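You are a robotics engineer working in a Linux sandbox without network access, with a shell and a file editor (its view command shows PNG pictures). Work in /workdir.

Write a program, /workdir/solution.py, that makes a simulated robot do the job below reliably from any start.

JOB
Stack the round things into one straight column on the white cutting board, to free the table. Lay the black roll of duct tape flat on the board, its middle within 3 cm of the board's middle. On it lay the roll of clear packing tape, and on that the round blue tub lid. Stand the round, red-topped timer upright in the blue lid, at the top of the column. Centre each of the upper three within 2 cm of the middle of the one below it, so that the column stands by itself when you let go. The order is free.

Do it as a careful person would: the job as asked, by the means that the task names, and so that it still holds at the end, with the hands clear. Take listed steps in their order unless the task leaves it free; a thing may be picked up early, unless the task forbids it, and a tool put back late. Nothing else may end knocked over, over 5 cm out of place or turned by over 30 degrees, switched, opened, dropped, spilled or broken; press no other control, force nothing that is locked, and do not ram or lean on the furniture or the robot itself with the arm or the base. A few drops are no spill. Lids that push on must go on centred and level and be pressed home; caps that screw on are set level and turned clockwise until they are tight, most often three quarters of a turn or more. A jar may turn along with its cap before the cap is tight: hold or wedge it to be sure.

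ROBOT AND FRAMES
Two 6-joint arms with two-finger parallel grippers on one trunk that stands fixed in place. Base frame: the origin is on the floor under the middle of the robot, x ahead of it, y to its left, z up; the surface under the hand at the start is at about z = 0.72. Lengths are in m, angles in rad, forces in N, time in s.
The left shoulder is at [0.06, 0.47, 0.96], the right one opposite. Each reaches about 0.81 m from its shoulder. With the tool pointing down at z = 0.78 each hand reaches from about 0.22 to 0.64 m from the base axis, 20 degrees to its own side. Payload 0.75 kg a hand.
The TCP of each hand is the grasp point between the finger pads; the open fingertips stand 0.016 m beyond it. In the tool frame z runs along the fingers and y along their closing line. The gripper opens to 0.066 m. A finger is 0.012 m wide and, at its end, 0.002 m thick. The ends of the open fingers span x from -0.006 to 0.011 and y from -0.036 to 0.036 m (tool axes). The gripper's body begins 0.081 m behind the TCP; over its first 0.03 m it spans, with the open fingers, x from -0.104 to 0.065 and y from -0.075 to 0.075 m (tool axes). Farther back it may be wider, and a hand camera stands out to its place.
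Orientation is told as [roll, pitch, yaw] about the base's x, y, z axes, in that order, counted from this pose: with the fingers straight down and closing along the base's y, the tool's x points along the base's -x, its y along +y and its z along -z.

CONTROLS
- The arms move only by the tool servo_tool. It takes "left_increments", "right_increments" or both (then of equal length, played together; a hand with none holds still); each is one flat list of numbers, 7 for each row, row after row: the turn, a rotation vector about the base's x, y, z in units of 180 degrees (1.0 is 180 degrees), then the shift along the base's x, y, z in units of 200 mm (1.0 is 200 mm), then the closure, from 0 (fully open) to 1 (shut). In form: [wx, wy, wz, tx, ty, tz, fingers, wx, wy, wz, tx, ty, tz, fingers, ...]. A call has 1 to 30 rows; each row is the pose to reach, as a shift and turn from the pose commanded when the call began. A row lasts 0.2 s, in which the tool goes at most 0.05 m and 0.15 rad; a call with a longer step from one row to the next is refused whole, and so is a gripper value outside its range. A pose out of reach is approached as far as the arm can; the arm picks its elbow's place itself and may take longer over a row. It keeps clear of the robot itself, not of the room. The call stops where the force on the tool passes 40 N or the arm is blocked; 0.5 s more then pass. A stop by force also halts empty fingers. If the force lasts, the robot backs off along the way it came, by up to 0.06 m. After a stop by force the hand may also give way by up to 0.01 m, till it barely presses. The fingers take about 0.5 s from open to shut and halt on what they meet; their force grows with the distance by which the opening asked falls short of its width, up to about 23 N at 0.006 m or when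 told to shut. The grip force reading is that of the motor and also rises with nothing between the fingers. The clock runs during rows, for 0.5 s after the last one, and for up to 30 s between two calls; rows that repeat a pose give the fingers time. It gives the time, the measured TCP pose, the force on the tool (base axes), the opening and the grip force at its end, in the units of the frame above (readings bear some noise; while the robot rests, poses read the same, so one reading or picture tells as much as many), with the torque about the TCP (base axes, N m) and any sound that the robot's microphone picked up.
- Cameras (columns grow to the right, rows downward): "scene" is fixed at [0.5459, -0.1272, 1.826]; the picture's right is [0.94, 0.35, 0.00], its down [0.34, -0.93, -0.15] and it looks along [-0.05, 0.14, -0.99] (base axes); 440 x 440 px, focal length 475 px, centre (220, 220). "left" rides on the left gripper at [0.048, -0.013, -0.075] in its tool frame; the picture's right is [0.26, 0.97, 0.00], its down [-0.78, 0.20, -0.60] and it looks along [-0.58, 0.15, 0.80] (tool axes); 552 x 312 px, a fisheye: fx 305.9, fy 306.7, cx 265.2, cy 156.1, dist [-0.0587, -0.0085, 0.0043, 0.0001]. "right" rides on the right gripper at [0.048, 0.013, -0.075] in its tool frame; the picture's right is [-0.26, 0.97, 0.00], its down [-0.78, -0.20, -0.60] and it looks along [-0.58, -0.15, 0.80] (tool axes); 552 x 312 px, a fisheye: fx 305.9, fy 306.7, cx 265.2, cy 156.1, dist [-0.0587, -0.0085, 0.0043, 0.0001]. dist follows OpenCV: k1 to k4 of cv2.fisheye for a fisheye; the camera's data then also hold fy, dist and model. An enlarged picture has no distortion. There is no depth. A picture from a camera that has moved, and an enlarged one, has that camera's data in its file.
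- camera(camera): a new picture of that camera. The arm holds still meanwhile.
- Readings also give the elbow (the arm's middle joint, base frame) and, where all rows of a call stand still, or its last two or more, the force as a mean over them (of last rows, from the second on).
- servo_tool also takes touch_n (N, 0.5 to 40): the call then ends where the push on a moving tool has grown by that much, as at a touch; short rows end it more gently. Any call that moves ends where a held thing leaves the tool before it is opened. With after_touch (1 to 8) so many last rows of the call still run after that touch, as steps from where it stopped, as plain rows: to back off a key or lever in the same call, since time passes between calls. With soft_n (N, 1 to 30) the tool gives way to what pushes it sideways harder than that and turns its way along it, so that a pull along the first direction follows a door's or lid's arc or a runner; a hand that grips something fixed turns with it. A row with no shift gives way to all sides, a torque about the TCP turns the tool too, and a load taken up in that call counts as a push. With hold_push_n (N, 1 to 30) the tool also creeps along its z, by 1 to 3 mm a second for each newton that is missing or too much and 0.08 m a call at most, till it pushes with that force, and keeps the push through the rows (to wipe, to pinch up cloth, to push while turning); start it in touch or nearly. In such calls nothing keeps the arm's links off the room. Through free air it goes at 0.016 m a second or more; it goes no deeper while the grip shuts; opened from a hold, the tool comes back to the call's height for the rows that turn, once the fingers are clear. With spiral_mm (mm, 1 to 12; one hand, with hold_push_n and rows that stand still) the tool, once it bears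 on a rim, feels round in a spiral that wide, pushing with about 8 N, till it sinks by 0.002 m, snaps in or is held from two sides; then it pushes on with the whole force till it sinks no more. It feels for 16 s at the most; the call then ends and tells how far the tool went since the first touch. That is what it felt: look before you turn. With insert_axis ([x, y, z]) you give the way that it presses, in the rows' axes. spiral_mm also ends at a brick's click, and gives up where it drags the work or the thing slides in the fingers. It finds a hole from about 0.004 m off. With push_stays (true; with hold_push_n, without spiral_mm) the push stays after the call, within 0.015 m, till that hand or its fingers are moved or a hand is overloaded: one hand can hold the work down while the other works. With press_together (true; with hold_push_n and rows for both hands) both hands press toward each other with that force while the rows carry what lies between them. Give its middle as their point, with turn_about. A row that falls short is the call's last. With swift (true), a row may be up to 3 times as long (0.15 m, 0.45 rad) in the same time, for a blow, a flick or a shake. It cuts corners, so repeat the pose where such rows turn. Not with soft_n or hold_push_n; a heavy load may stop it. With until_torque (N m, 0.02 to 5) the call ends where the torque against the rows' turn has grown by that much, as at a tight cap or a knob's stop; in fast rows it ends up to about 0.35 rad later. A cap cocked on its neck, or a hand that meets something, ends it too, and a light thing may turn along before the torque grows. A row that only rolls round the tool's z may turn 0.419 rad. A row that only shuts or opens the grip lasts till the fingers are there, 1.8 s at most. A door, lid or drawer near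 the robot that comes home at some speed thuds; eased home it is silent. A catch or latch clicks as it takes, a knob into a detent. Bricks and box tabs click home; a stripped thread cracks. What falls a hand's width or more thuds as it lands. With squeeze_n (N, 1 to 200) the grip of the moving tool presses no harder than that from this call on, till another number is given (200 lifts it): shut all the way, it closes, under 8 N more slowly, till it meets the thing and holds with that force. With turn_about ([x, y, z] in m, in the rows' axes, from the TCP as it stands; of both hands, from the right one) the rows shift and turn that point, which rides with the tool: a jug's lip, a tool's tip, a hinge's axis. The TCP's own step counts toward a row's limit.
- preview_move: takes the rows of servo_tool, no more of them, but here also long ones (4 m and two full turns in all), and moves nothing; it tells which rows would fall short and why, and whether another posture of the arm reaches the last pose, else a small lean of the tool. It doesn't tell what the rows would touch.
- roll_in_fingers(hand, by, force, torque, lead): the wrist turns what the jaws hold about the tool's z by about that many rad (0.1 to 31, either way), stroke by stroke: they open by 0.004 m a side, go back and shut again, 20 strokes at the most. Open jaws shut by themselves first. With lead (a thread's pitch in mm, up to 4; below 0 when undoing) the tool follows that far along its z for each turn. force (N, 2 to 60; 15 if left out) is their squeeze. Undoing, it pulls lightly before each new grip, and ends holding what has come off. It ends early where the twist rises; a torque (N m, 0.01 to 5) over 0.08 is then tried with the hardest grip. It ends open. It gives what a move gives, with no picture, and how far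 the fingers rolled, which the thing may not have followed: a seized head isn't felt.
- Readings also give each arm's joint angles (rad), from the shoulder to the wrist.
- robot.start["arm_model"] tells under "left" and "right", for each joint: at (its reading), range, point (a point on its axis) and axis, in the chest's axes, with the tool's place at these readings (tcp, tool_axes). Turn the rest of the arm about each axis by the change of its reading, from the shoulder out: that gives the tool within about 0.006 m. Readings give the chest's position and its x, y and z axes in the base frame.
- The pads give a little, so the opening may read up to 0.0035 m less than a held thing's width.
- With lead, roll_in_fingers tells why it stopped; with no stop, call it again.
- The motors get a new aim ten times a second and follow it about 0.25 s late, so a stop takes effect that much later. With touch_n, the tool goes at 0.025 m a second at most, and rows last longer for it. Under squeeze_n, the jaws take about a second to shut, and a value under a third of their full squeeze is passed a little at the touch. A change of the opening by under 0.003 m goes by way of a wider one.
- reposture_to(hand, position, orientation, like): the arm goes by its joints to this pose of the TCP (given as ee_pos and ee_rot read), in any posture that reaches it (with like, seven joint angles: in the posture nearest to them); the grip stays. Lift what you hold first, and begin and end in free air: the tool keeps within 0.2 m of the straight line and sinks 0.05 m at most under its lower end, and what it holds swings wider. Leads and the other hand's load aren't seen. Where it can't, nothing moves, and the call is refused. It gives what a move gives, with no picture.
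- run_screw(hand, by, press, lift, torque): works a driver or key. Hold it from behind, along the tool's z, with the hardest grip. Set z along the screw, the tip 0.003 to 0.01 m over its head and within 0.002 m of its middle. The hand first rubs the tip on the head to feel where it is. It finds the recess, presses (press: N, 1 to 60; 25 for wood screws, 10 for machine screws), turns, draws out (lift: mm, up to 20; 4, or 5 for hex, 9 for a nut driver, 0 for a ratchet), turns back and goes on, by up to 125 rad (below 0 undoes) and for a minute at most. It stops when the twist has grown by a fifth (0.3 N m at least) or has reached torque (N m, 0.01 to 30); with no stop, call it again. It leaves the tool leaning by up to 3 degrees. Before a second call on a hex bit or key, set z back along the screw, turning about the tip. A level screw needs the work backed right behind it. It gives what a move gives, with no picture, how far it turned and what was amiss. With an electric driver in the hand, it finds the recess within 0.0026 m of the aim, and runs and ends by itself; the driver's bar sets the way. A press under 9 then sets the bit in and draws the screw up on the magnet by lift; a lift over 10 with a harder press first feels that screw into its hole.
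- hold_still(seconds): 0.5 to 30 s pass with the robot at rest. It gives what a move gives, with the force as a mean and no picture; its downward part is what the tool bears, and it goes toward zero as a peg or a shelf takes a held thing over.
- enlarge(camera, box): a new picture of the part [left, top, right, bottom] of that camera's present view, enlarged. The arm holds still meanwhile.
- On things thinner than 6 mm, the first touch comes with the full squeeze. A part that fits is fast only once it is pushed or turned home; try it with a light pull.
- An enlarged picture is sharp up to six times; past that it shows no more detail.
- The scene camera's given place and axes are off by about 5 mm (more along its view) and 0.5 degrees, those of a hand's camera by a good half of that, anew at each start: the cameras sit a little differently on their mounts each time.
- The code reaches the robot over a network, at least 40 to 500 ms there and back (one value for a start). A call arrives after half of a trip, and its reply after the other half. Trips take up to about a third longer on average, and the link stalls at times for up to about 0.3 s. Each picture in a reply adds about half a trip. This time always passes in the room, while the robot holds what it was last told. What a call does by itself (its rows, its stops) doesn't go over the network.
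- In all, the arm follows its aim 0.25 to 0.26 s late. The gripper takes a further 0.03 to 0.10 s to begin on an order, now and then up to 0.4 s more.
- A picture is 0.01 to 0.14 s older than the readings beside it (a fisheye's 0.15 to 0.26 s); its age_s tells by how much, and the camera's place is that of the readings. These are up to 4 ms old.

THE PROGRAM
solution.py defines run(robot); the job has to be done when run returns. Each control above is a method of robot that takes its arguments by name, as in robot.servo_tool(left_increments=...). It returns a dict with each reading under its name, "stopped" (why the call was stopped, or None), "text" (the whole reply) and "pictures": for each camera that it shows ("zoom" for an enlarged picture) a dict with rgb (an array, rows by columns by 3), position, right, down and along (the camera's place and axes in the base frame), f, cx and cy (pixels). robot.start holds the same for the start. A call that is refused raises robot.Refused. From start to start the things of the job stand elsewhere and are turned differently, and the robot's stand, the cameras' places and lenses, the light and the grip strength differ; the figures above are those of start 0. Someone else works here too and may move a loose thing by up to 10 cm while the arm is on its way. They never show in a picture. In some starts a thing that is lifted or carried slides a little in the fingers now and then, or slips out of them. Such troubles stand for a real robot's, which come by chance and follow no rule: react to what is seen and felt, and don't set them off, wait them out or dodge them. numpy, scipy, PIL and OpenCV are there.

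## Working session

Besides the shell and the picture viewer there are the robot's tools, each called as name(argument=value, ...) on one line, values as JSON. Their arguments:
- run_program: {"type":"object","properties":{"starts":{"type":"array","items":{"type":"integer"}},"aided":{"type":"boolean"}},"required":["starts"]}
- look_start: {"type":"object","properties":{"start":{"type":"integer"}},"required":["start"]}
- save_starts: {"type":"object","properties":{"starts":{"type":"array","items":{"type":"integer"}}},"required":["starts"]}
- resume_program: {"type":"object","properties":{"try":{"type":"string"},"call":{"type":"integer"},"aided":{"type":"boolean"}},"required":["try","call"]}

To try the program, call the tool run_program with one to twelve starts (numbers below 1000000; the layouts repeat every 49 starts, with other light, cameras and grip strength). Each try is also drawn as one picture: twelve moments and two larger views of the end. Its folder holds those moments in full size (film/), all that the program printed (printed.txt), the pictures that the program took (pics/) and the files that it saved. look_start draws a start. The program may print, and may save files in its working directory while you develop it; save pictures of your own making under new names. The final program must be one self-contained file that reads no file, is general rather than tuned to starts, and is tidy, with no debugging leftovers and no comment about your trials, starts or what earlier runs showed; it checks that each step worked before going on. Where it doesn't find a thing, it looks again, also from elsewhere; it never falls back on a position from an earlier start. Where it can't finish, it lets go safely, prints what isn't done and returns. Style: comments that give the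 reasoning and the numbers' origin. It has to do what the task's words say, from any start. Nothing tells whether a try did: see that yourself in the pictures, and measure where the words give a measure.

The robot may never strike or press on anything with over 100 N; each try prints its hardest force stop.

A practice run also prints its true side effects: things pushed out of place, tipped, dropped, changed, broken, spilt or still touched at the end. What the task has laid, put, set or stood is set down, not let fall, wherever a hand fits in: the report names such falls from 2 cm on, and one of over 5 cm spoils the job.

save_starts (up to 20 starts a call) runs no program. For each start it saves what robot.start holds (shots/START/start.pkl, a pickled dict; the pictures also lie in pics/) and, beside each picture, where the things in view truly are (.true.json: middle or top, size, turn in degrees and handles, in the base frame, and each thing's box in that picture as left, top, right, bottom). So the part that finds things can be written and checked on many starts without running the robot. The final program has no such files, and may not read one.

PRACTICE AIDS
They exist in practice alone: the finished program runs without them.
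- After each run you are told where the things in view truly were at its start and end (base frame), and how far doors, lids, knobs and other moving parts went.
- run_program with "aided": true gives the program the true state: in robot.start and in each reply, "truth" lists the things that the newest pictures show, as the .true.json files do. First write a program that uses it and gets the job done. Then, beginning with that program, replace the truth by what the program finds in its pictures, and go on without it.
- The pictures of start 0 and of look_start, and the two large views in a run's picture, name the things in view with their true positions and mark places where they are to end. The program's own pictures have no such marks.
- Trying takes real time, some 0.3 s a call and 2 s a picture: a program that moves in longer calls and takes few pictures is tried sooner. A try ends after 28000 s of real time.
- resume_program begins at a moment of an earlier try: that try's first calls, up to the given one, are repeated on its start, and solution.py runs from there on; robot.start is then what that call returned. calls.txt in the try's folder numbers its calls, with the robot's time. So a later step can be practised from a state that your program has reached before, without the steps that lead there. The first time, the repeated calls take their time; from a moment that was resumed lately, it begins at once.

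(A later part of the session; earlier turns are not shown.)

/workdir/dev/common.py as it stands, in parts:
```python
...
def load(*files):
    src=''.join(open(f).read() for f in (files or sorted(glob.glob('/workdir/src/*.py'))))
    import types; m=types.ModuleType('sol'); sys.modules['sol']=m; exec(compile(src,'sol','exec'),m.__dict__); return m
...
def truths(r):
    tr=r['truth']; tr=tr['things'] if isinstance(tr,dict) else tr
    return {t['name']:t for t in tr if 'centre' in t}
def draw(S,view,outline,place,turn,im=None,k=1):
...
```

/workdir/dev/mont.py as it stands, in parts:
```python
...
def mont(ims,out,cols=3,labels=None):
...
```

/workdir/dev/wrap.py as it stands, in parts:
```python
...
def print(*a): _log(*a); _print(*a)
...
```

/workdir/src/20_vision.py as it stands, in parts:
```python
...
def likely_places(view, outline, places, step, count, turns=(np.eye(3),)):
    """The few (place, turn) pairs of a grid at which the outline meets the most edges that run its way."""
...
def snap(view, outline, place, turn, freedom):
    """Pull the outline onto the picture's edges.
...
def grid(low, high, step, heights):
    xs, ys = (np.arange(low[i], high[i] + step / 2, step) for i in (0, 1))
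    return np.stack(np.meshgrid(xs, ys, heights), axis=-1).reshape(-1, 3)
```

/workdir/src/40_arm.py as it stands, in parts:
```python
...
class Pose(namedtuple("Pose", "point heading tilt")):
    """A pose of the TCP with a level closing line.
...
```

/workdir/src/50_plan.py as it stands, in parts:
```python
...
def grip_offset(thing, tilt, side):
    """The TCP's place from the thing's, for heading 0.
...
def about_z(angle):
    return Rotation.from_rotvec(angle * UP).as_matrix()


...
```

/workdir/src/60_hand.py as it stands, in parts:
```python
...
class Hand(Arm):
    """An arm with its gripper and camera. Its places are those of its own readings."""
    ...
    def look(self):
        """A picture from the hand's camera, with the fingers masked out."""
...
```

```bash
cd /workdir && cat dev/wrap.py dev/lg.py dev/build.sh dev/common.py dev/ed.py; ls runs/009_start6 runs/009_start6/film; cat runs/009_start6/calls.txt | sed -n 150,195p
```

```text
# ---------------- dev logging ----------------
import pickle as _pk, traceback as _tb
np.set_printoptions(precision=1, suppress=True, linewidth=200)
_L = []; _P = []; _T = {}; _S = dict(t=0.0, n=0, held=None)
_NAMES = {'duct tape': 'duct tape', 'packing tape': 'packing tape roll', 'tub lid': 'tub lid', 'timer': 'kitchen timer'}
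def _log(*a): _L.append(f"[{_S['n']:3d} {_S['t']:5.0f}] " + ' '.join(str(x) for x in a))
def _mm(v): return np.round(np.asarray(v) * 1000, 1)
def _true(thing):
    t = _T.get(_NAMES[thing.name])
    if t is None: return np.full(3, np.nan), np.nan
    return np.array(t['centre']) - [0, 0, t['size'][2] / 2], t.get('tilt')
class _R:
    def __init__(s, r): s.r = r; s.start = r.start; s.Refused = r.Refused
    def __getattr__(s, k):
        def f(**kw):
            r = getattr(s.r, k)(**kw); _S['n'] += 1; _S['t'] = r.get('time_s', _S['t'])
            if r.get('truth'):
                tr = r['truth']; tr = tr['things'] if isinstance(tr, dict) else tr
                for t in tr:
                    if t.get('centre'): _T[t['name']] = t
            if r.get('stopped'): _log('STOP', r['stopped'])
            if r.get('pictures'): _P.append((_S['n'], k, _S['held'], {a: b for a, b in r.items() if a != 'text'}))
            for line in r.get('text', '').split('\n'):
                if 'sound' in line.lower() or 'thud' in line.lower(): _log('SOUND', line)
            return r
        return f
def _wrap(cls, name, after=None, before=None):
    old = getattr(cls, name)
    def new(self, *a, **k):
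        if before: before(self, *a, **k)
        r = old(self, *a, **k)
        if after: after(r, self, *a, **k)
        return r
    setattr(cls, name, new)
_wrap(Job, 'survey', lambda r, j: _log('survey', ' | '.join(f"{t.name[:4]} {_mm(j.seen[t].place)} e{_mm(j.seen[t].place - _true(t)[0])} l{np.degrees(j.seen[t].lean):.0f}/{_true(t)[1]} off{apart(j.seen[t].place, j.goal_of(t)) * 1000:.0f}" for t in COLUMN)))
_wrap(Hand, 'pick', lambda r, h, t, *a: _log('gripped w', _mm(h.width), 'tcp-true', _mm((h.point - _true(t)[0]) @ about_z(h.pose.heading)), 'F', h.readings[h.name + '_finger_force']),
      lambda h, t, p, plan, o: _log('PICK', t.name, h.name, f'cost {plan.cost:.2f} tilt {plan.tilt:.2f} side {plan.side} h {plan.pick_heading:.2f}->{plan.place_heading:.2f}', _mm(p), '->', _mm(plan.goal), 'want', _mm(grip_offset(t, plan.tilt, plan.side))))
_wrap(Hand, 'sight', lambda r, h, t, g, *a: _log('  sight d', _mm(r - g), 'e', _mm(r - _true(t)[0])))
_wrap(Arm, 'settle', lambda r, h, p, w, **k: _log('    settle', _S['e'], '->', _mm(h.point - h.within_reach(p).point)), lambda h, p, w, **k: _S.update(e=_mm(h.point - h.within_reach(p).point)))
def _held(r, h, t, pose, plan, o):
    _S['held'] = (h.name, t.name, plan.tilt, plan.side, h.width, tuple(h.pose), h.camera_shift); h.look(); _S['held'] = None
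    _log('carried w', _mm(h.width), 'tcp-true', _mm((h.point - _true(t)[0]) @ about_z(h.pose.heading)), 'tilt', _true(t)[1])
_wrap(Hand, 'carry', _held)
_Z = []
_wrap(Arm, 'send', lambda r, h, rows, **k: _Z.append(h.point[2]))
_wrap(Hand, 'feel_down', lambda r, h, m: _log('  feel', r, _mm(np.diff(_Z))), lambda h, m: (_Z.clear(), _Z.append(h.point[2])))
_wrap(Hand, 'set_down', lambda r, h, t, p: _log('  down at', _mm(h.point - p.point), 'w', _mm(h.width)))
_run = run; _print = print
def print(*a): _log(*a); _print(*a)
def run(robot):
    try: _run(_R(robot))
    except Exception: _log(_tb.format_exc()); _print(_tb.format_exc()[-600:])
    finally:
        open('log.txt', 'w').write('\n'.join(_L) + '\n'); _pk.dump((robot.start, _P), open('pics.pkl', 'wb'))
import sys,glob,re
# condensed view of logs: lg.py 008 [starts]
for f in sorted(glob.glob(f'/workdir/runs/{sys.argv[1]}_start*/log.txt'),key=lambda f:int(f.split('start')[1].split('/')[0])):
    st=f.split('start')[1].split('/')[0]
    if sys.argv[2:] and st not in sys.argv[2:]: continue
    print('=====',st)
    for l in open(f):
        l=re.sub(r' +',' ',l.rstrip()).replace('[ ','[').replace(' ]',']')
        if 'settle' in l and 'survey' not in l: continue
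        if 'survey' in l: l=l.split('survey')[0]+'survey '+' | '.join(p.split()[0]+' '+p[p.index(' e['):].strip() for p in l.split('survey ')[1].split(' | '))
        if 'PICK' in l: print(l)
        else: print('   ',l)
#!/bin/bash
cd /workdir; if [ "$1" = final ]; then cat src/*.py > solution.py; else cat src/*.py dev/wrap.py $@ > solution.py; fi; python -m py_compile solution.py && wc -l solution.py
import pickle,sys,glob,json,time
sys.path.insert(0,'/workdir/dev')
from mont import mont
def load(*files):
    src=''.join(open(f).read() for f in (files or sorted(glob.glob('/workdir/src/*.py'))))
    import types; m=types.ModuleType('sol'); sys.modules['sol']=m; exec(compile(src,'sol','exec'),m.__dict__); return m
import numpy as np,cv2
np.set_printoptions(precision=4,suppress=True,linewidth=220)
def truths(r):
    tr=r['truth']; tr=tr['things'] if isinstance(tr,dict) else tr
    return {t['name']:t for t in tr if 'centre' in t}
def draw(S,view,outline,place,turn,im=None,k=1):
    if im is None:
        im=view.picture['rgb'][:,:,::-1].copy(); im[view.clear==0]//=2
        im=cv2.resize(im,None,fx=k,fy=k,interpolation=cv2.INTER_CUBIC)
    px,n,sh,cl=outline.seen(view,place,turn); off,f=S.nearest_edges(view,outline,px,n,3)
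    for u,s,o,ff in zip(px,sh&cl,off,f):
        if s: cv2.circle(im,tuple(int(round((a+.5)*k-.5)) for a in u),1,(0,255,0) if ff and abs(o)<1.2 else (0,255,255) if ff else (255,0,255),-1)
    return im
def sub(f,*pairs):
    f='/workdir/'+f;s=open(f).read()
    for a,b in pairs:
        assert s.count(a)==1,(f,a,s.count(a)); s=s.replace(a,b)
    open(f,'w').write(s)
runs/009_start6:
calls.txt
film
film.png
log.txt
pics
pics.pkl
printed.txt
solution.py

runs/009_start6/film:
00_0s.png
01_28s.png
02_78s.png
03_116s.png
04_176s.png
05_242s.png
06_364s.png
07_464s.png
08_549s.png
09_631s.png
10_748s.png
11_848s.png
150 226.8 s servo_tool
151 227.8 s servo_tool
152 227.8 s camera
153 229.2 s servo_tool
154 229.3 s camera
155 232.2 s servo_tool
156 233.2 s servo_tool
157 235.2 s servo_tool
158 235.2 s enlarge
159 241.5 s servo_tool
160 241.6 s camera
161 243.2 s servo_tool
162 244.8 s servo_tool
163 246.4 s servo_tool
164 247.2 s servo_tool
165 248.0 s servo_tool
166 248.8 s servo_tool
167 249.6 s servo_tool
168 250.4 s servo_tool
169 251.2 s servo_tool
170 252.1 s servo_tool
171 253.5 s servo_tool
172 256.5 s servo_tool
173 262.6 s servo_tool
174 262.6 s camera
175 262.8 s enlarge
176 263.0 s enlarge
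177 263.3 s enlarge
178 266.4 s servo_tool
179 266.5 s camera
180 269.4 s servo_tool
181 269.4 s camera
182 272.1 s servo_tool
183 272.2 s camera
184 277.4 s servo_tool
185 280.4 s servo_tool
186 280.4 s camera
187 283.4 s servo_tool
188 283.4 s camera
189 286.2 s servo_tool
190 286.3 s camera
191 291.5 s servo_tool
192 291.6 s camera
193 291.7 s enlarge
194 291.9 s enlarge
195 295.1 s servo_tool
```

```bash
cd /workdir && cat > dev/show.py <<'E'
# show.py RUN_DIR first last [cols]: montage of the program's pictures between two calls
import sys; sys.path.insert(0,'/workdir/dev')
from common import *
start,P=pickle.load(open(f'/workdir/runs/{sys.argv[1]}/pics.pkl','rb'))
a,b=int(sys.argv[2]),int(sys.argv[3])
ims,labels=[],[]
for n,k,held,r in P:
    if a<=n<=b:
        for name,p in r['pictures'].items():
            im=p['rgb'][:,:,::-1]; s=312/im.shape[0]; im=cv2.resize(im,None,fx=s,fy=s,interpolation=cv2.INTER_AREA)
            ims.append(im); labels.append(f'{n} {name}')
mont(ims,'/tmp/show.png',int(sys.argv[4]) if sys.argv[4:] else 3,labels)
E
cat dev/mont.py; python dev/show.py 009_start6 152 177; grep -n "" runs/009_start6/log.txt | sed -n '/PICK timer/,/Looking/p' | head -30
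```

```text
import sys,cv2,numpy as np
def mont(ims,out,cols=3,labels=None):
    H=max(i.shape[0] for i in ims);W=max(i.shape[1] for i in ims)
    o=[]
    for k,i in enumerate(ims):
        c=np.zeros((H,W,3),np.uint8);c[:i.shape[0],:i.shape[1]]=i
        if labels: cv2.putText(c,str(labels[k]),(4,14),0,0.45,(0,255,255),1)
        o.append(c)
    while len(o)%cols:o.append(o[0]*0)
    cv2.imwrite(out,np.vstack([np.hstack(o[i:i+cols]) for i in range(0,len(o),cols)]))
if __name__=='__main__':
    mont([cv2.imread(f) for f in sys.argv[3:]],sys.argv[1],int(sys.argv[2]),[f.split('/')[-1] for f in sys.argv[3:]])
66:[145   216] PICK timer right cost 0.48 tilt 0.60 side 0 h -0.35->0.70 [ 475.1 -239.4  720. ] -> [556.4 -25.2 831.5] want [ 0.   0.  33.7]
67:[146   222]     settle [-0.7  0.6 -0.5] -> [-0.7  0.6 -0.5]
68:[147   222]   sight d [-0.2  1.5 -3.1] e [ 1.   0.4 -3.1]
69:[151   228]     settle [-1.8 -0.1 -1.6] -> [ 0.   0.  -1.1]
70:[152   228]   sight d [ 1.2 -4.7  2.2] e [ 2.2 -4.3 -0.9]
71:[153   229]     settle [-1.2  4.7 -3.3] -> [-0.5  0.5 -1.7]
72:[154   229]   sight d [-0.4 -0.1 -0.2] e [ 1.8 -4.4 -1.1]
73:[154   229]     settle [-0.1  0.6 -1.6] -> [-0.1  0.6 -1.6]
74:[156   233]     settle [0.5 1.6 4.3] -> [ 0.8  0.6 -0.1]
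75:[157   235] gripped w 60.9 tcp-true [ 2.6 -4.6 32.5] F 33.2
76:[159   242]     settle [ 0.1 -0.3  0.4] -> [ 0.1 -0.3  0.4]
77:[160   242] carried w 60.6 tcp-true [-3.4 -2.9 66.6] tilt 1
78:[170   252]   feel True [-0.2 -0.7 -3.5 -3.2 -1.2 -0.2 -0.2]
79:[170   252]   down at [ -6.4  -2.5 -20. ] w 60.7
80:[173   263]     settle [-1.2 -0.8  6.5] -> [-1.2 -0.8  6.5]
81:[178   266]     settle [-0.7 -1.4  4.7] -> [-0.7 -1.4  4.7]
82:[180   269]     settle [ 0.4 -1.7  3.2] -> [ 0.4 -1.7  3.2]
83:[182   272]     settle [-2.1 -1.7  5.2] -> [-2.1 -1.7  5.2]
84:[184   277]     settle [0.4 1.7 3. ] -> [0.4 1.7 3. ]
85:[185   280]     settle [-0.8 -0.1  3.5] -> [-0.8 -0.1  3.5]
86:[187   283]     settle [-0.6 -1.1  2.6] -> [-0.6 -1.1  2.6]
87:[189   286]     settle [-0.2  1.   2. ] -> [-0.2  1.   2. ]
88:[191   292]     settle [-1.2  0.1  0.2] -> [-1.2  0.1  0.2]
89:[191   292] Looking again, since no camera shows the timer standing on the table.
```

View /tmp/show.png

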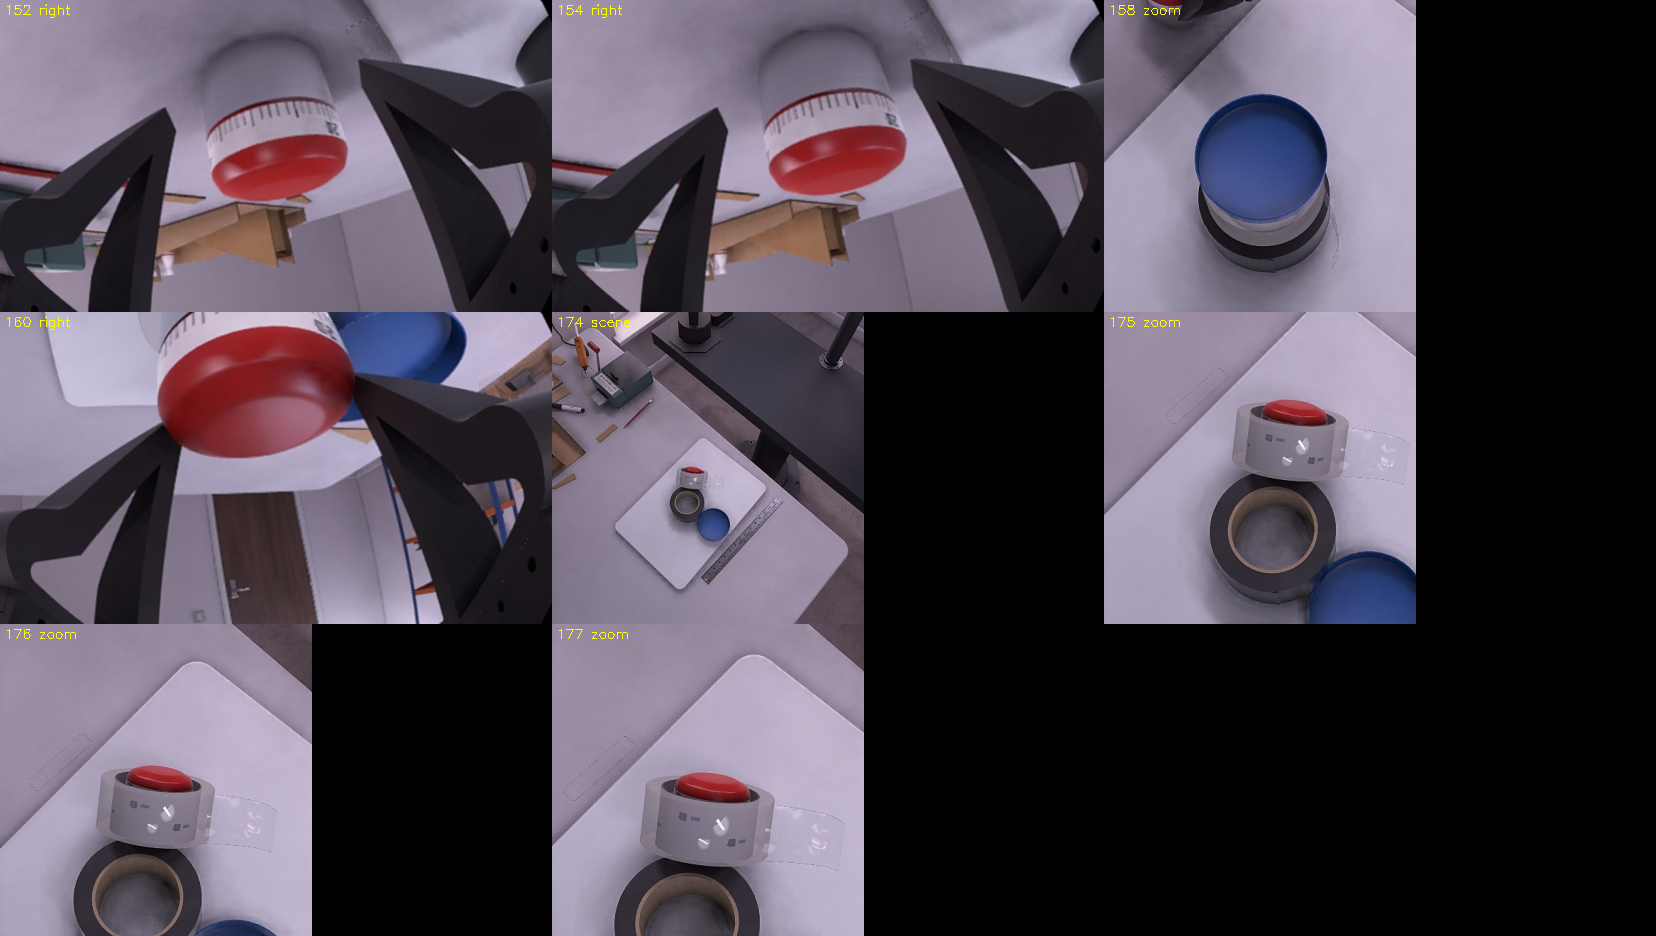

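```bash
cd /workdir && python dev/show.py 009_start6 83 107; cp /tmp/show.png /tmp/a.png; python - <<'E'
import sys; sys.path.insert(0,'/workdir/dev')
from common import *
for run,name,a,b in (('009_start6','tub lid',70,146),('009_start9','cutting board',0,60)):
    start,P=pickle.load(open(f'/workdir/runs/{run}/pics.pkl','rb'))
    last=None
    for n,k,held,r in P:
        T=truths(r)
        key=[x for x in T if name in x]
        if a<=n<=b and key:
            t=T[key[0]]
            cur=(tuple(t['centre']),t.get('tilt'))
            if cur!=last: print(run,n,k,list(r['pictures']),t['centre'],t.get('tilt'),t.get('turn'))
            last=cur
E
```

```text
009_start6 71 camera ['scene'] [0.678, -0.274, 0.729] 0 None
009_start6 88 enlarge ['zoom'] [0.679, -0.272, 0.729] 0 None
009_start6 91 camera ['right'] [0.566, 0.003, 0.858] 4 None
009_start6 105 camera ['scene'] [0.567, 0.002, 0.837] 0 None
009_start6 124 camera ['right'] [0.554, -0.017, 0.862] 2 None
009_start6 143 camera ['scene'] [0.55, -0.019, 0.837] 0 None
009_start9 22 camera ['left'] [0.515, -0.079, 0.726] 0 None
```

View /tmp/a.png

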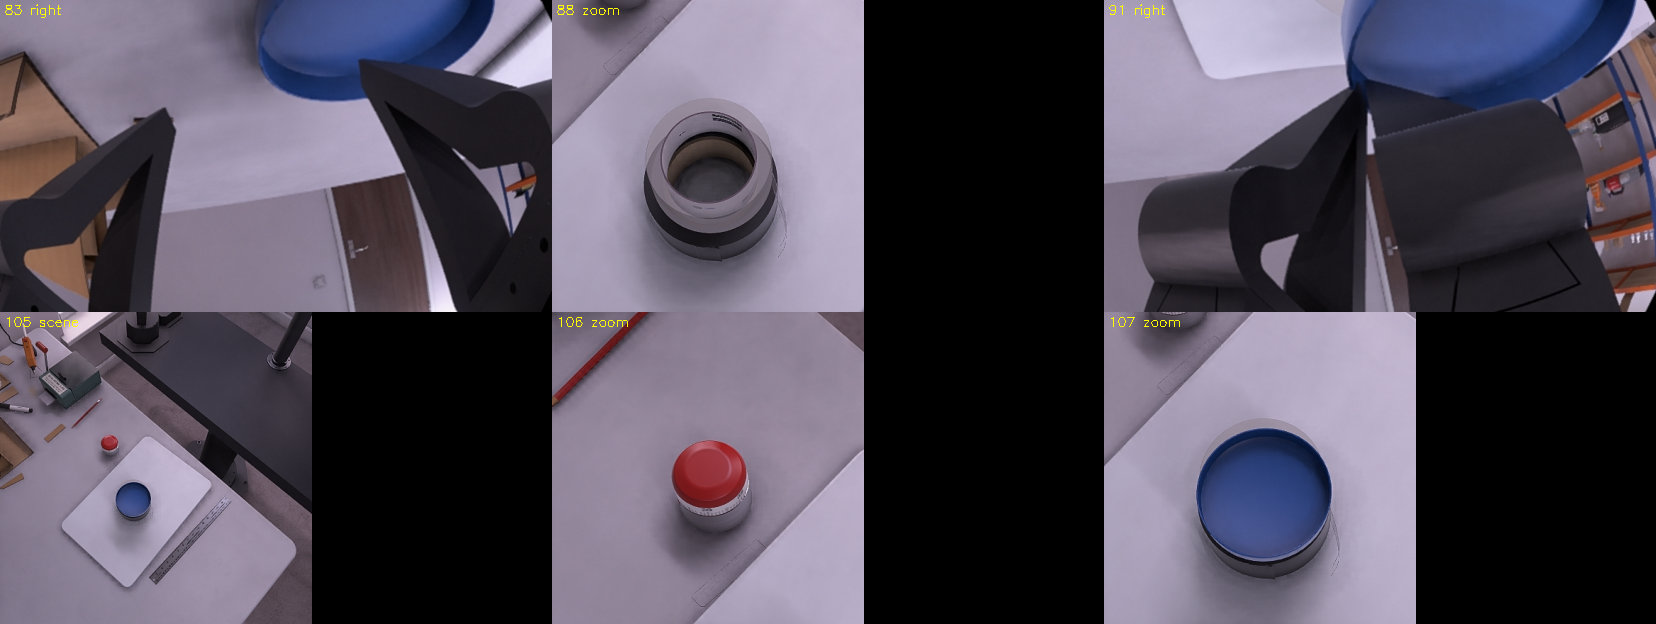

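```bash
cd /workdir && cat > dev/heldset.py <<'E'
import sys; sys.path.insert(0,'/workdir/dev')
from common import *
H=[]
for f in sorted(glob.glob('/workdir/runs/00[89]_start*/pics.pkl')):
    start,P=pickle.load(open(f,'rb'))
    for n,k,held,r in P:
        if held: H.append((f.split('/')[-2],n,held,r,start))
pickle.dump(H,open('/workdir/dev/held.pkl','wb'))
print(len(H))
ims=[];lab=[]
for name in ('duct tape','packing tape','tub lid','timer'):
    hs=sorted([h for h in H if h[2][1]==name],key=lambda h:h[2][2])
    print(name,[(round(h[2][2],2),h[2][3]) for h in hs])
    for i in np.linspace(0,len(hs)-1,4).astype(int):
        h=hs[i]; ims.append(cv2.resize(h[3]['pictures'][h[2][0]]['rgb'][:,:,::-1],None,fx=.75,fy=.75)); lab.append(f'{h[0]} {h[2][0]} t{h[2][2]:.2f} s{h[2][3]}')
mont(ims,'/tmp/show.png',4,lab)
E
python dev/heldset.py
```

```text
59
duct tape [(np.float64(0.22), -1), (np.float64(0.22), 1), (np.float64(0.22), -1), (np.float64(0.3), -1), (np.float64(0.3), -1), (np.float64(0.3), 1), (np.float64(0.3), -1), (np.float64(0.3), -1), (np.float64(0.38), 1), (np.float64(0.52), -1), (np.float64(0.6), 1), (np.float64(0.6), 1), (np.float64(0.68), -1), (np.float64(0.68), 1), (np.float64(0.68), 1), (np.float64(0.75), 1), (np.float64(0.82), 1)]
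packing tape [(np.float64(0.15), 1), (np.float64(0.15), 1), (np.float64(0.22), 1), (np.float64(0.22), -1), (np.float64(0.22), 1), (np.float64(0.22), -1), (np.float64(0.3), -1), (np.float64(0.3), -1), (np.float64(0.3), -1), (np.float64(0.3), -1), (np.float64(0.3), 1), (np.float64(0.38), -1), (np.float64(0.38), -1), (np.float64(0.6), 1), (np.float64(0.68), -1), (np.float64(0.68), 1), (np.float64(0.68), 1), (np.float64(0.68), -1)]
tub lid [(np.float64(0.08), 1), (np.float64(0.22), -1), (np.float64(0.3), -1), (np.float64(0.38), -1), (np.float64(0.38), 1), (np.float64(0.38), -1), (np.float64(0.45), -1), (np.float64(0.52), 1), (np.float64(0.6), 1), (np.float64(0.68), -1), (np.float64(0.68), -1), (np.float64(0.75), -1)]
timer [(np.float64(0.15), 0), (np.float64(0.15), 0), (np.float64(0.22), 0), (np.float64(0.38), 0), (np.float64(0.38), 0), (np.float64(0.38), 0), (np.float64(0.38), 0), (np.float64(0.38), 0), (np.float64(0.38), 0), (np.float64(0.6), 0), (np.float64(0.68), 0), (np.float64(0.68), 0)]
```

View /tmp/show.png

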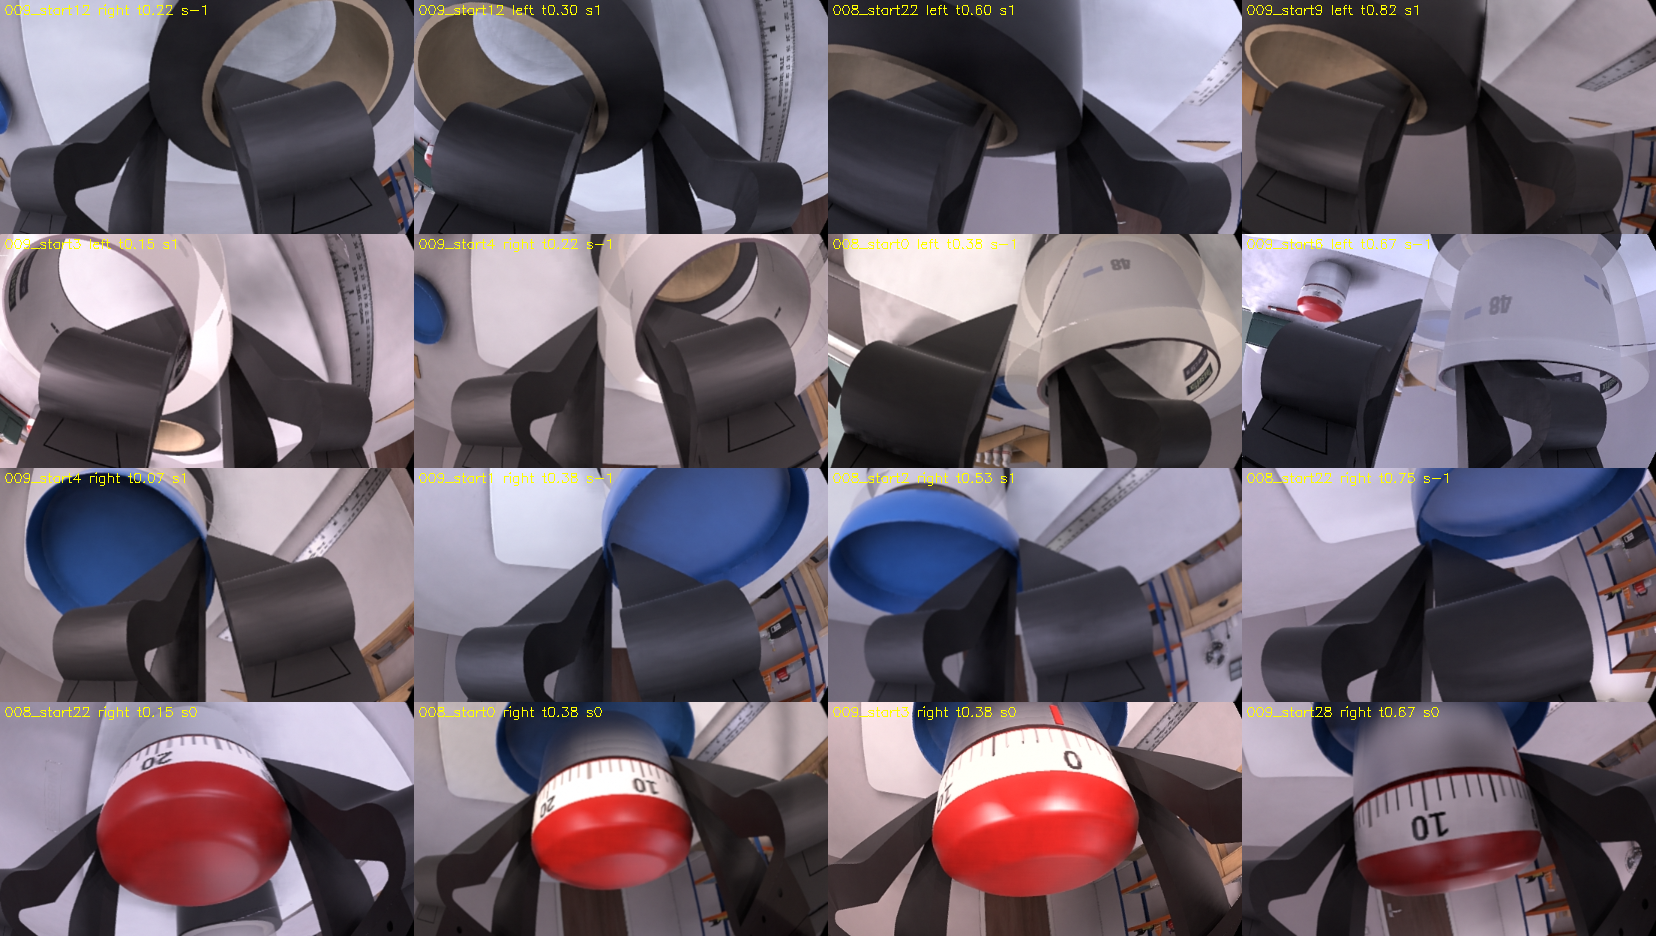

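```bash
cd /workdir && cat > dev/h1.py <<'E'
import sys; sys.path.insert(0,'/workdir/dev')
from common import *
S=load()
from scipy.spatial.transform import Rotation
H=pickle.load(open('/workdir/dev/held.pkl','rb'))
TH={t.name:t for t in S.COLUMN}
NM={'duct tape': 'duct tape', 'packing tape': 'packing tape roll', 'tub lid': 'tub lid', 'timer': 'kitchen timer'}
class R:
    def __init__(s,start,r): s.start=start; s.r=r
    def camera(s,camera): return s.r
def shrunk(p,k):
    return dict(p,rgb=cv2.resize(p['rgb'],None,fx=1/k,fy=1/k,interpolation=cv2.INTER_AREA),f=p['f']/k,fy=p['fy']/k,cx=(p['cx']+.5)/k-.5,cy=(p['cy']+.5)/k-.5)
K=int(sys.argv[1]); only=sys.argv[2] if sys.argv[2:] else None
ims=[];lab=[]
for run,n,held,r,start in sorted(H,key=lambda h:(h[2][1],h[2][2])):
    name,tn,tilt,side,width,pose,shift=held
    if only and not tn.startswith(only): continue
    thing=TH[tn]
    rd=dict(start); hand=S.Hand(R(start,r),name,rd,[])
    pose=S.Pose(*pose); rd[name+'_width']=width
    r=dict(r,pictures={name:shrunk(r['pictures'][name],K)}); hand.robot.r=r
    view=hand.look()
    # erosion for the smaller picture
    off=S.grip_offset(thing,tilt,side); Rz=S.about_z(pose.heading)
    nominal=pose.point-Rz@off
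    t0=time.time()
    places=nominal+S.grid([-0.018,-0.009],[0.018,0.009],0.003,np.arange(-0.045,0.0091,0.003))@Rz.T
    turns=[Rz@Rotation.from_rotvec([-side*a,b,0]).as_matrix()@Rz.T for a in ((0,0.12,0.24) if side else (0,)) for b in (-0.3,-0.15,0,0.15,0.3)]
    starts=S.likely_places(view,thing.outline,places,0.003,3,turns)
    fits=[S.snap(view,thing.outline,*s,np.array([0.01,0.01,0.01,0.2,0.2,0.0])) for s in starts]
    f=max(fits,key=lambda f:f.matches)
    T=truths(r)[NM[tn]]; tc=np.array(T['centre'])
    c=f.place+f.turn[:,2]*thing.height/2
    up=f.turn[:,2]@Rz
    print(f"{run:12s} {n:3d} {tn[:4]} {name[0]} t{tilt:.2f} s{side:2d} sup {f.support:.2f} iv {f.in_view:.2f} m {f.matches:3d} d {np.round((c-nominal-S.UP*thing.height/2)@Rz*1000,0)} true {np.round((tc-nominal-S.UP*thing.height/2)@Rz*1000,0)} up {np.round(np.degrees(up[:2]))} / {T.get('tilt')} {time.time()-t0:.1f}s")
    ims.append(draw(S,view,thing.outline,f.place,f.turn,k=K*0.6)); lab.append(f'{run} {n}')
mont(ims,'/tmp/show.png',5,lab)
E
python dev/h1.py 2
```

```text
009_start12   55 duct r t0.22 s-1 sup 1.00 iv 0.26 m  27 d [ 5. -0. -1.] true [ 1. -3.  0.] up [ 1. -0.] / 1 3.8s
009_start4    19 duct l t0.22 s 1 sup 0.61 iv 0.33 m  21 d [ 15.   4. -12.] true [ 2. -3. -5.] up [-4. -2.] / 4 4.0s
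009_start4    61 duct r t0.22 s-1 sup 1.00 iv 0.28 m  28 d [ 4.  1. -0.] true [ 3. -1. -2.] up [-2. -1.] / 1 4.0s
008_start2    24 duct l t0.30 s-1 sup 1.00 iv 0.39 m  41 d [6. 0. 0.] true [ 6. -0.  1.] up [0. 0.] / 0 3.8s
008_start2    56 duct r t0.30 s-1 sup 1.00 iv 0.36 m  37 d [ 6. -1.  1.] true [ 7. -1.  1.] up [ 1. -1.] / 1 3.5s
009_start12   21 duct l t0.30 s 1 sup 1.00 iv 0.21 m  21 d [ 7.  1. -1.] true [ 6.  6. -1.] up [-1.  0.] / 1 3.1s
009_start13   51 duct r t0.30 s-1 sup 1.00 iv 0.30 m  30 d [ 5. -2.  3.] true [ 6. -2.  3.] up [-1. -1.] / 1 3.3s
009_start9    65 duct r t0.30 s-1 sup 0.51 iv 0.35 m  19 d [ 19.  -3. -10.] true [ 2. -7. -2.] up [-7.  2.] / 1 3.0s
008_start0    24 duct l t0.38 s 1 sup 1.00 iv 0.23 m  23 d [5. 2. 0.] true [ 5.  3. -2.] up [-1.  1.] / 1 2.7s
009_start13   22 duct l t0.53 s-1 sup 0.95 iv 0.39 m  37 d [ 5. -2.  2.] true [ 3. -3.  2.] up [-2. -1.] / 4 2.7s
008_start22   45 duct l t0.60 s 1 sup 0.90 iv 0.20 m  18 d [8. 3. 1.] true [ 6. -4.  3.] up [0. 1.] / 2 2.6s
009_start28   53 duct r t0.60 s 1 sup 1.00 iv 0.32 m  34 d [10.  2. -1.] true [ 6. -8. -8.] up [-10.  -2.] / 9 2.5s
009_start28   22 duct l t0.67 s-1 sup 0.91 iv 0.34 m  30 d [ 9. -2. -1.] true [ 1.  7. -5.] up [-2. -1.] / 6 2.5s
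009_start3    22 duct l t0.67 s 1 sup 0.53 iv 0.53 m  26 d [ 26. -10. -27.] true [8. 1. 6.] up [19. -2.] / 7 2.5s
009_start6    24 duct l t0.67 s 1 sup 0.79 iv 0.25 m  19 d [10.  2. -2.] true [  8. -11.  -5.] up [-10.  -2.] / 15 2.6s
009_start1    37 duct l t0.75 s 1 sup 0.60 iv 0.59 m  27 d [ 30. -10. -30.] true [10. 10. -0.] up [20. -8.] / 3 2.6s
009_start9    22 duct l t0.82 s 1 sup 1.00 iv 0.27 m  26 d [14.  1. -2.] true [14.  8. -5.] up [-11.  -2.] / 11 2.4s
009_start3    63 pack l t0.15 s 1 sup 0.93 iv 0.27 m  29 d [ 5. -1.  3.] true [ 4. -1.  7.] up [-1.  1.] / 1 4.4s
009_start9    99 pack l t0.15 s 1 sup 0.47 iv 0.30 m  37 d [  3.  -2. -48.] true [-1.  1.  3.] up [2. 3.] / 1 4.6s
008_start2    87 pack l t0.22 s 1 sup 0.54 iv 0.43 m  34 d [ -6.   9. -36.] true [ 3. -0. -2.] up [15.  4.] / 0 4.2s
009_start1    68 pack l t0.22 s-1 sup 1.00 iv 0.36 m  62 d [6. 2. 0.] true [ 2. -0.  1.] up [-0. -2.] / 2 4.5s
009_start4    93 pack l t0.22 s 1 sup 0.76 iv 0.30 m  40 d [  5.  -0. -49.] true [ 3. -4. -4.] up [2. 3.] / 4 4.7s
009_start4   124 pack r t0.22 s-1 sup 0.05 iv 0.36 m  30 d [ 19.  10. -17.] true [ 3. -1. -1.] up [ 8. -2.] / 1 4.2s
008_start2   120 pack r t0.30 s-1 sup 0.14 iv 0.39 m  47 d [ 24.   9. -16.] true [ 5. -1.  1.] up [ 4. -1.] / 1 4.7s
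009_start1   104 pack r t0.30 s-1 sup 0.85 iv 0.48 m  43 d [6. 1. 1.] true [6. 1. 4.] up [-0. -0.] / 1 4.5s
009_start13   98 pack l t0.30 s-1 sup 1.00 iv 0.43 m  61 d [5. 0. 2.] true [ 5. -0.  3.] up [ 1. -3.] / 2 4.3s
009_start3   100 pack r t0.30 s-1 sup 0.62 iv 0.29 m  38 d [ 12.   3. -49.] true [ 5. -1. -2.] up [15. -1.] / 0 4.6s
009_start9   131 pack r t0.30 s 1 sup 0.82 iv 0.39 m  43 d [6. 0. 0.] true [ 2. -6. -2.] up [-1.  1.] / 1 4.5s
008_start0    65 pack l t0.38 s-1 sup 0.83 iv 0.41 m  46 d [ 8.  1. -0.] true [ 1. -0. -1.] up [0. 1.] / 2 4.5s
009_start13  131 pack r t0.38 s-1 sup 0.22 iv 0.57 m  22 d [ 14.  -4. -41.] true [ 6. -1.  4.] up [14.  1.] / 2 4.9s
008_start22   80 pack l t0.60 s 1 sup 0.66 iv 0.68 m  48 d [ 20.  -7. -37.] true [ 6. -5. -0.] up [26. -7.] / 3 4.7s
009_start12   90 pack r t0.67 s-1 sup 0.42 iv 0.71 m  40 d [ -3.  13. -20.] true [ 3. -8.  3.] up [19. -3.] / 3 4.8s
009_start28   95 pack l t0.67 s 1 sup 0.43 iv 0.75 m  41 d [  9.  -9. -28.] true [13. 17. -5.] up [26. -2.] / 4 4.6s
009_start28  127 pack r t0.67 s 1 sup 0.40 iv 0.54 m  32 d [  7.  -1. -26.] true [ 3. -7.  4.] up [17. -2.] / 5 4.4s
009_start6    55 pack l t0.67 s-1 sup 1.00 iv 0.36 m  49 d [ 8. -0.  4.] true [ 13. -11.   3.] up [-4. -2.] / 7 4.5s
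008_start22  128 time r t0.15 s 0 sup 1.00 iv 0.59 m  33 d [-1. -1.  0.] true [ -2.  -1. -13.] up [0. 1.] / 1 1.1s
009_start12  161 time r t0.15 s 0 sup 1.00 iv 0.59 m  33 d [0. 1. 1.] true [ -1.  -1. -12.] up [-0. -0.] / 1 1.0s
009_start4   185 time r t0.22 s 0 sup 1.00 iv 0.62 m  35 d [1. 1. 1.] true [  1.  -3. -14.] up [-3. -1.] / 1 1.0s
008_start0   126 time r t0.38 s 0 sup 0.98 iv 0.73 m  40 d [ 7.  1. -0.] true [  6.   6. -11.] up [-4.  0.] / 4 1.1s
008_start2   176 time r t0.38 s 0 sup 1.00 iv 0.66 m  37 d [ 1. -1. -2.] true [ -3.   0. -14.] up [-2.  0.] / 0 1.0s
009_start1   171 time r t0.38 s 0 sup 1.00 iv 0.66 m  37 d [ 3. -1. -1.] true [ -1.   1. -13.] up [-4.  1.] / 1 1.0s
009_start13  199 time r t0.38 s 0 sup 1.00 iv 0.70 m  39 d [ 5. -2.  1.] true [ -1.  -1. -13.] up [-3.  1.] / 2 1.0s
009_start3   160 time r t0.38 s 0 sup 0.97 iv 0.64 m  35 d [ 3.  1. -0.] true [ -1.  -1. -16.] up [-3.  1.] / 1 1.0s
009_start9   192 time r t0.38 s 0 sup 1.00 iv 0.61 m  34 d [ 1. -0. -2.] true [ -4.  -5. -19.] up [-3.  1.] / 0 1.0s
009_start6   160 time r t0.60 s 0 sup 1.00 iv 0.77 m  44 d [  2.  -0. -31.] true [  3.   3. -47.] up [0. 2.] / 1 0.9s
008_start22  151 time l t0.67 s 0 sup 0.89 iv 0.82 m  41 d [6. 0. 4.] true [ -0.  -5. -13.] up [-9. -2.] / 3 1.0s
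009_start28  188 time r t0.67 s 0 sup 1.00 iv 0.73 m  41 d [-10.   1.   1.] true [ -7.  -8. -15.] up [14. -2.] / 5 1.0s
009_start4   156 tub  r t0.07 s 1 sup 1.00 iv 0.47 m  30 d [ 2.  4. -4.] true [ 1. -1. -3.] up [-2. -4.] / 2 2.6s
009_start12  129 tub  r t0.22 s-1 sup 1.00 iv 0.27 m  17 d [ 6. -2. -3.] true [ 1. -4.  0.] up [3. 1.] / 3 2.6s
008_start0    96 tub  r t0.30 s-1 sup 1.00 iv 0.29 m  21 d [ 2. -2. -1.] true [6. 4. 3.] up [4. 3.] / 1 2.5s
009_start1   142 tub  r t0.38 s-1 sup 1.00 iv 0.35 m  23 d [ 6. -3. -3.] true [ 7. -1. -0.] up [1. 2.] / 3 2.6s
009_start13  169 tub  r t0.38 s 1 sup 1.00 iv 0.24 m  37 d [ 7.  1. -1.] true [ 5.  1. -2.] up [-1. -1.] / 1 2.5s
009_start3   130 tub  r t0.38 s-1 sup 0.83 iv 0.15 m   9 d [ 16.  -2. -10.] true [ 5. -3. -2.] up [  6. -10.] / 3 2.5s
009_start9   163 tub  r t0.45 s-1 sup 1.00 iv 0.30 m  19 d [ 7. -2. -3.] true [ 4. -7. -4.] up [ 0. -1.] / 0 2.6s
008_start2   152 tub  r t0.53 s 1 sup 1.00 iv 0.22 m  35 d [4. 1. 0.] true [3. 3. 1.] up [ 0. -2.] / 2 2.5s
009_start28  156 tub  r t0.60 s 1 sup 1.00 iv 0.22 m  32 d [ 6.  3. -4.] true [-1. -3. -7.] up [-1. -3.] / 7 2.5s
009_start6    91 tub  r t0.67 s-1 sup 1.00 iv 0.33 m  19 d [ 3. -3. -8.] true [ 3.  2. -6.] up [-2.  1.] / 4 2.5s
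009_start6   124 tub  r t0.67 s-1 sup 1.00 iv 0.31 m  18 d [ 3. -2. -3.] true [ 3.  2. -2.] up [1. 1.] / 2 2.6s
008_start22  105 tub  r t0.75 s-1 sup 0.95 iv 0.47 m  25 d [  3.  -5. -12.] true [ 2. -8. -9.] up [-0.  2.] / 1 2.6s
```

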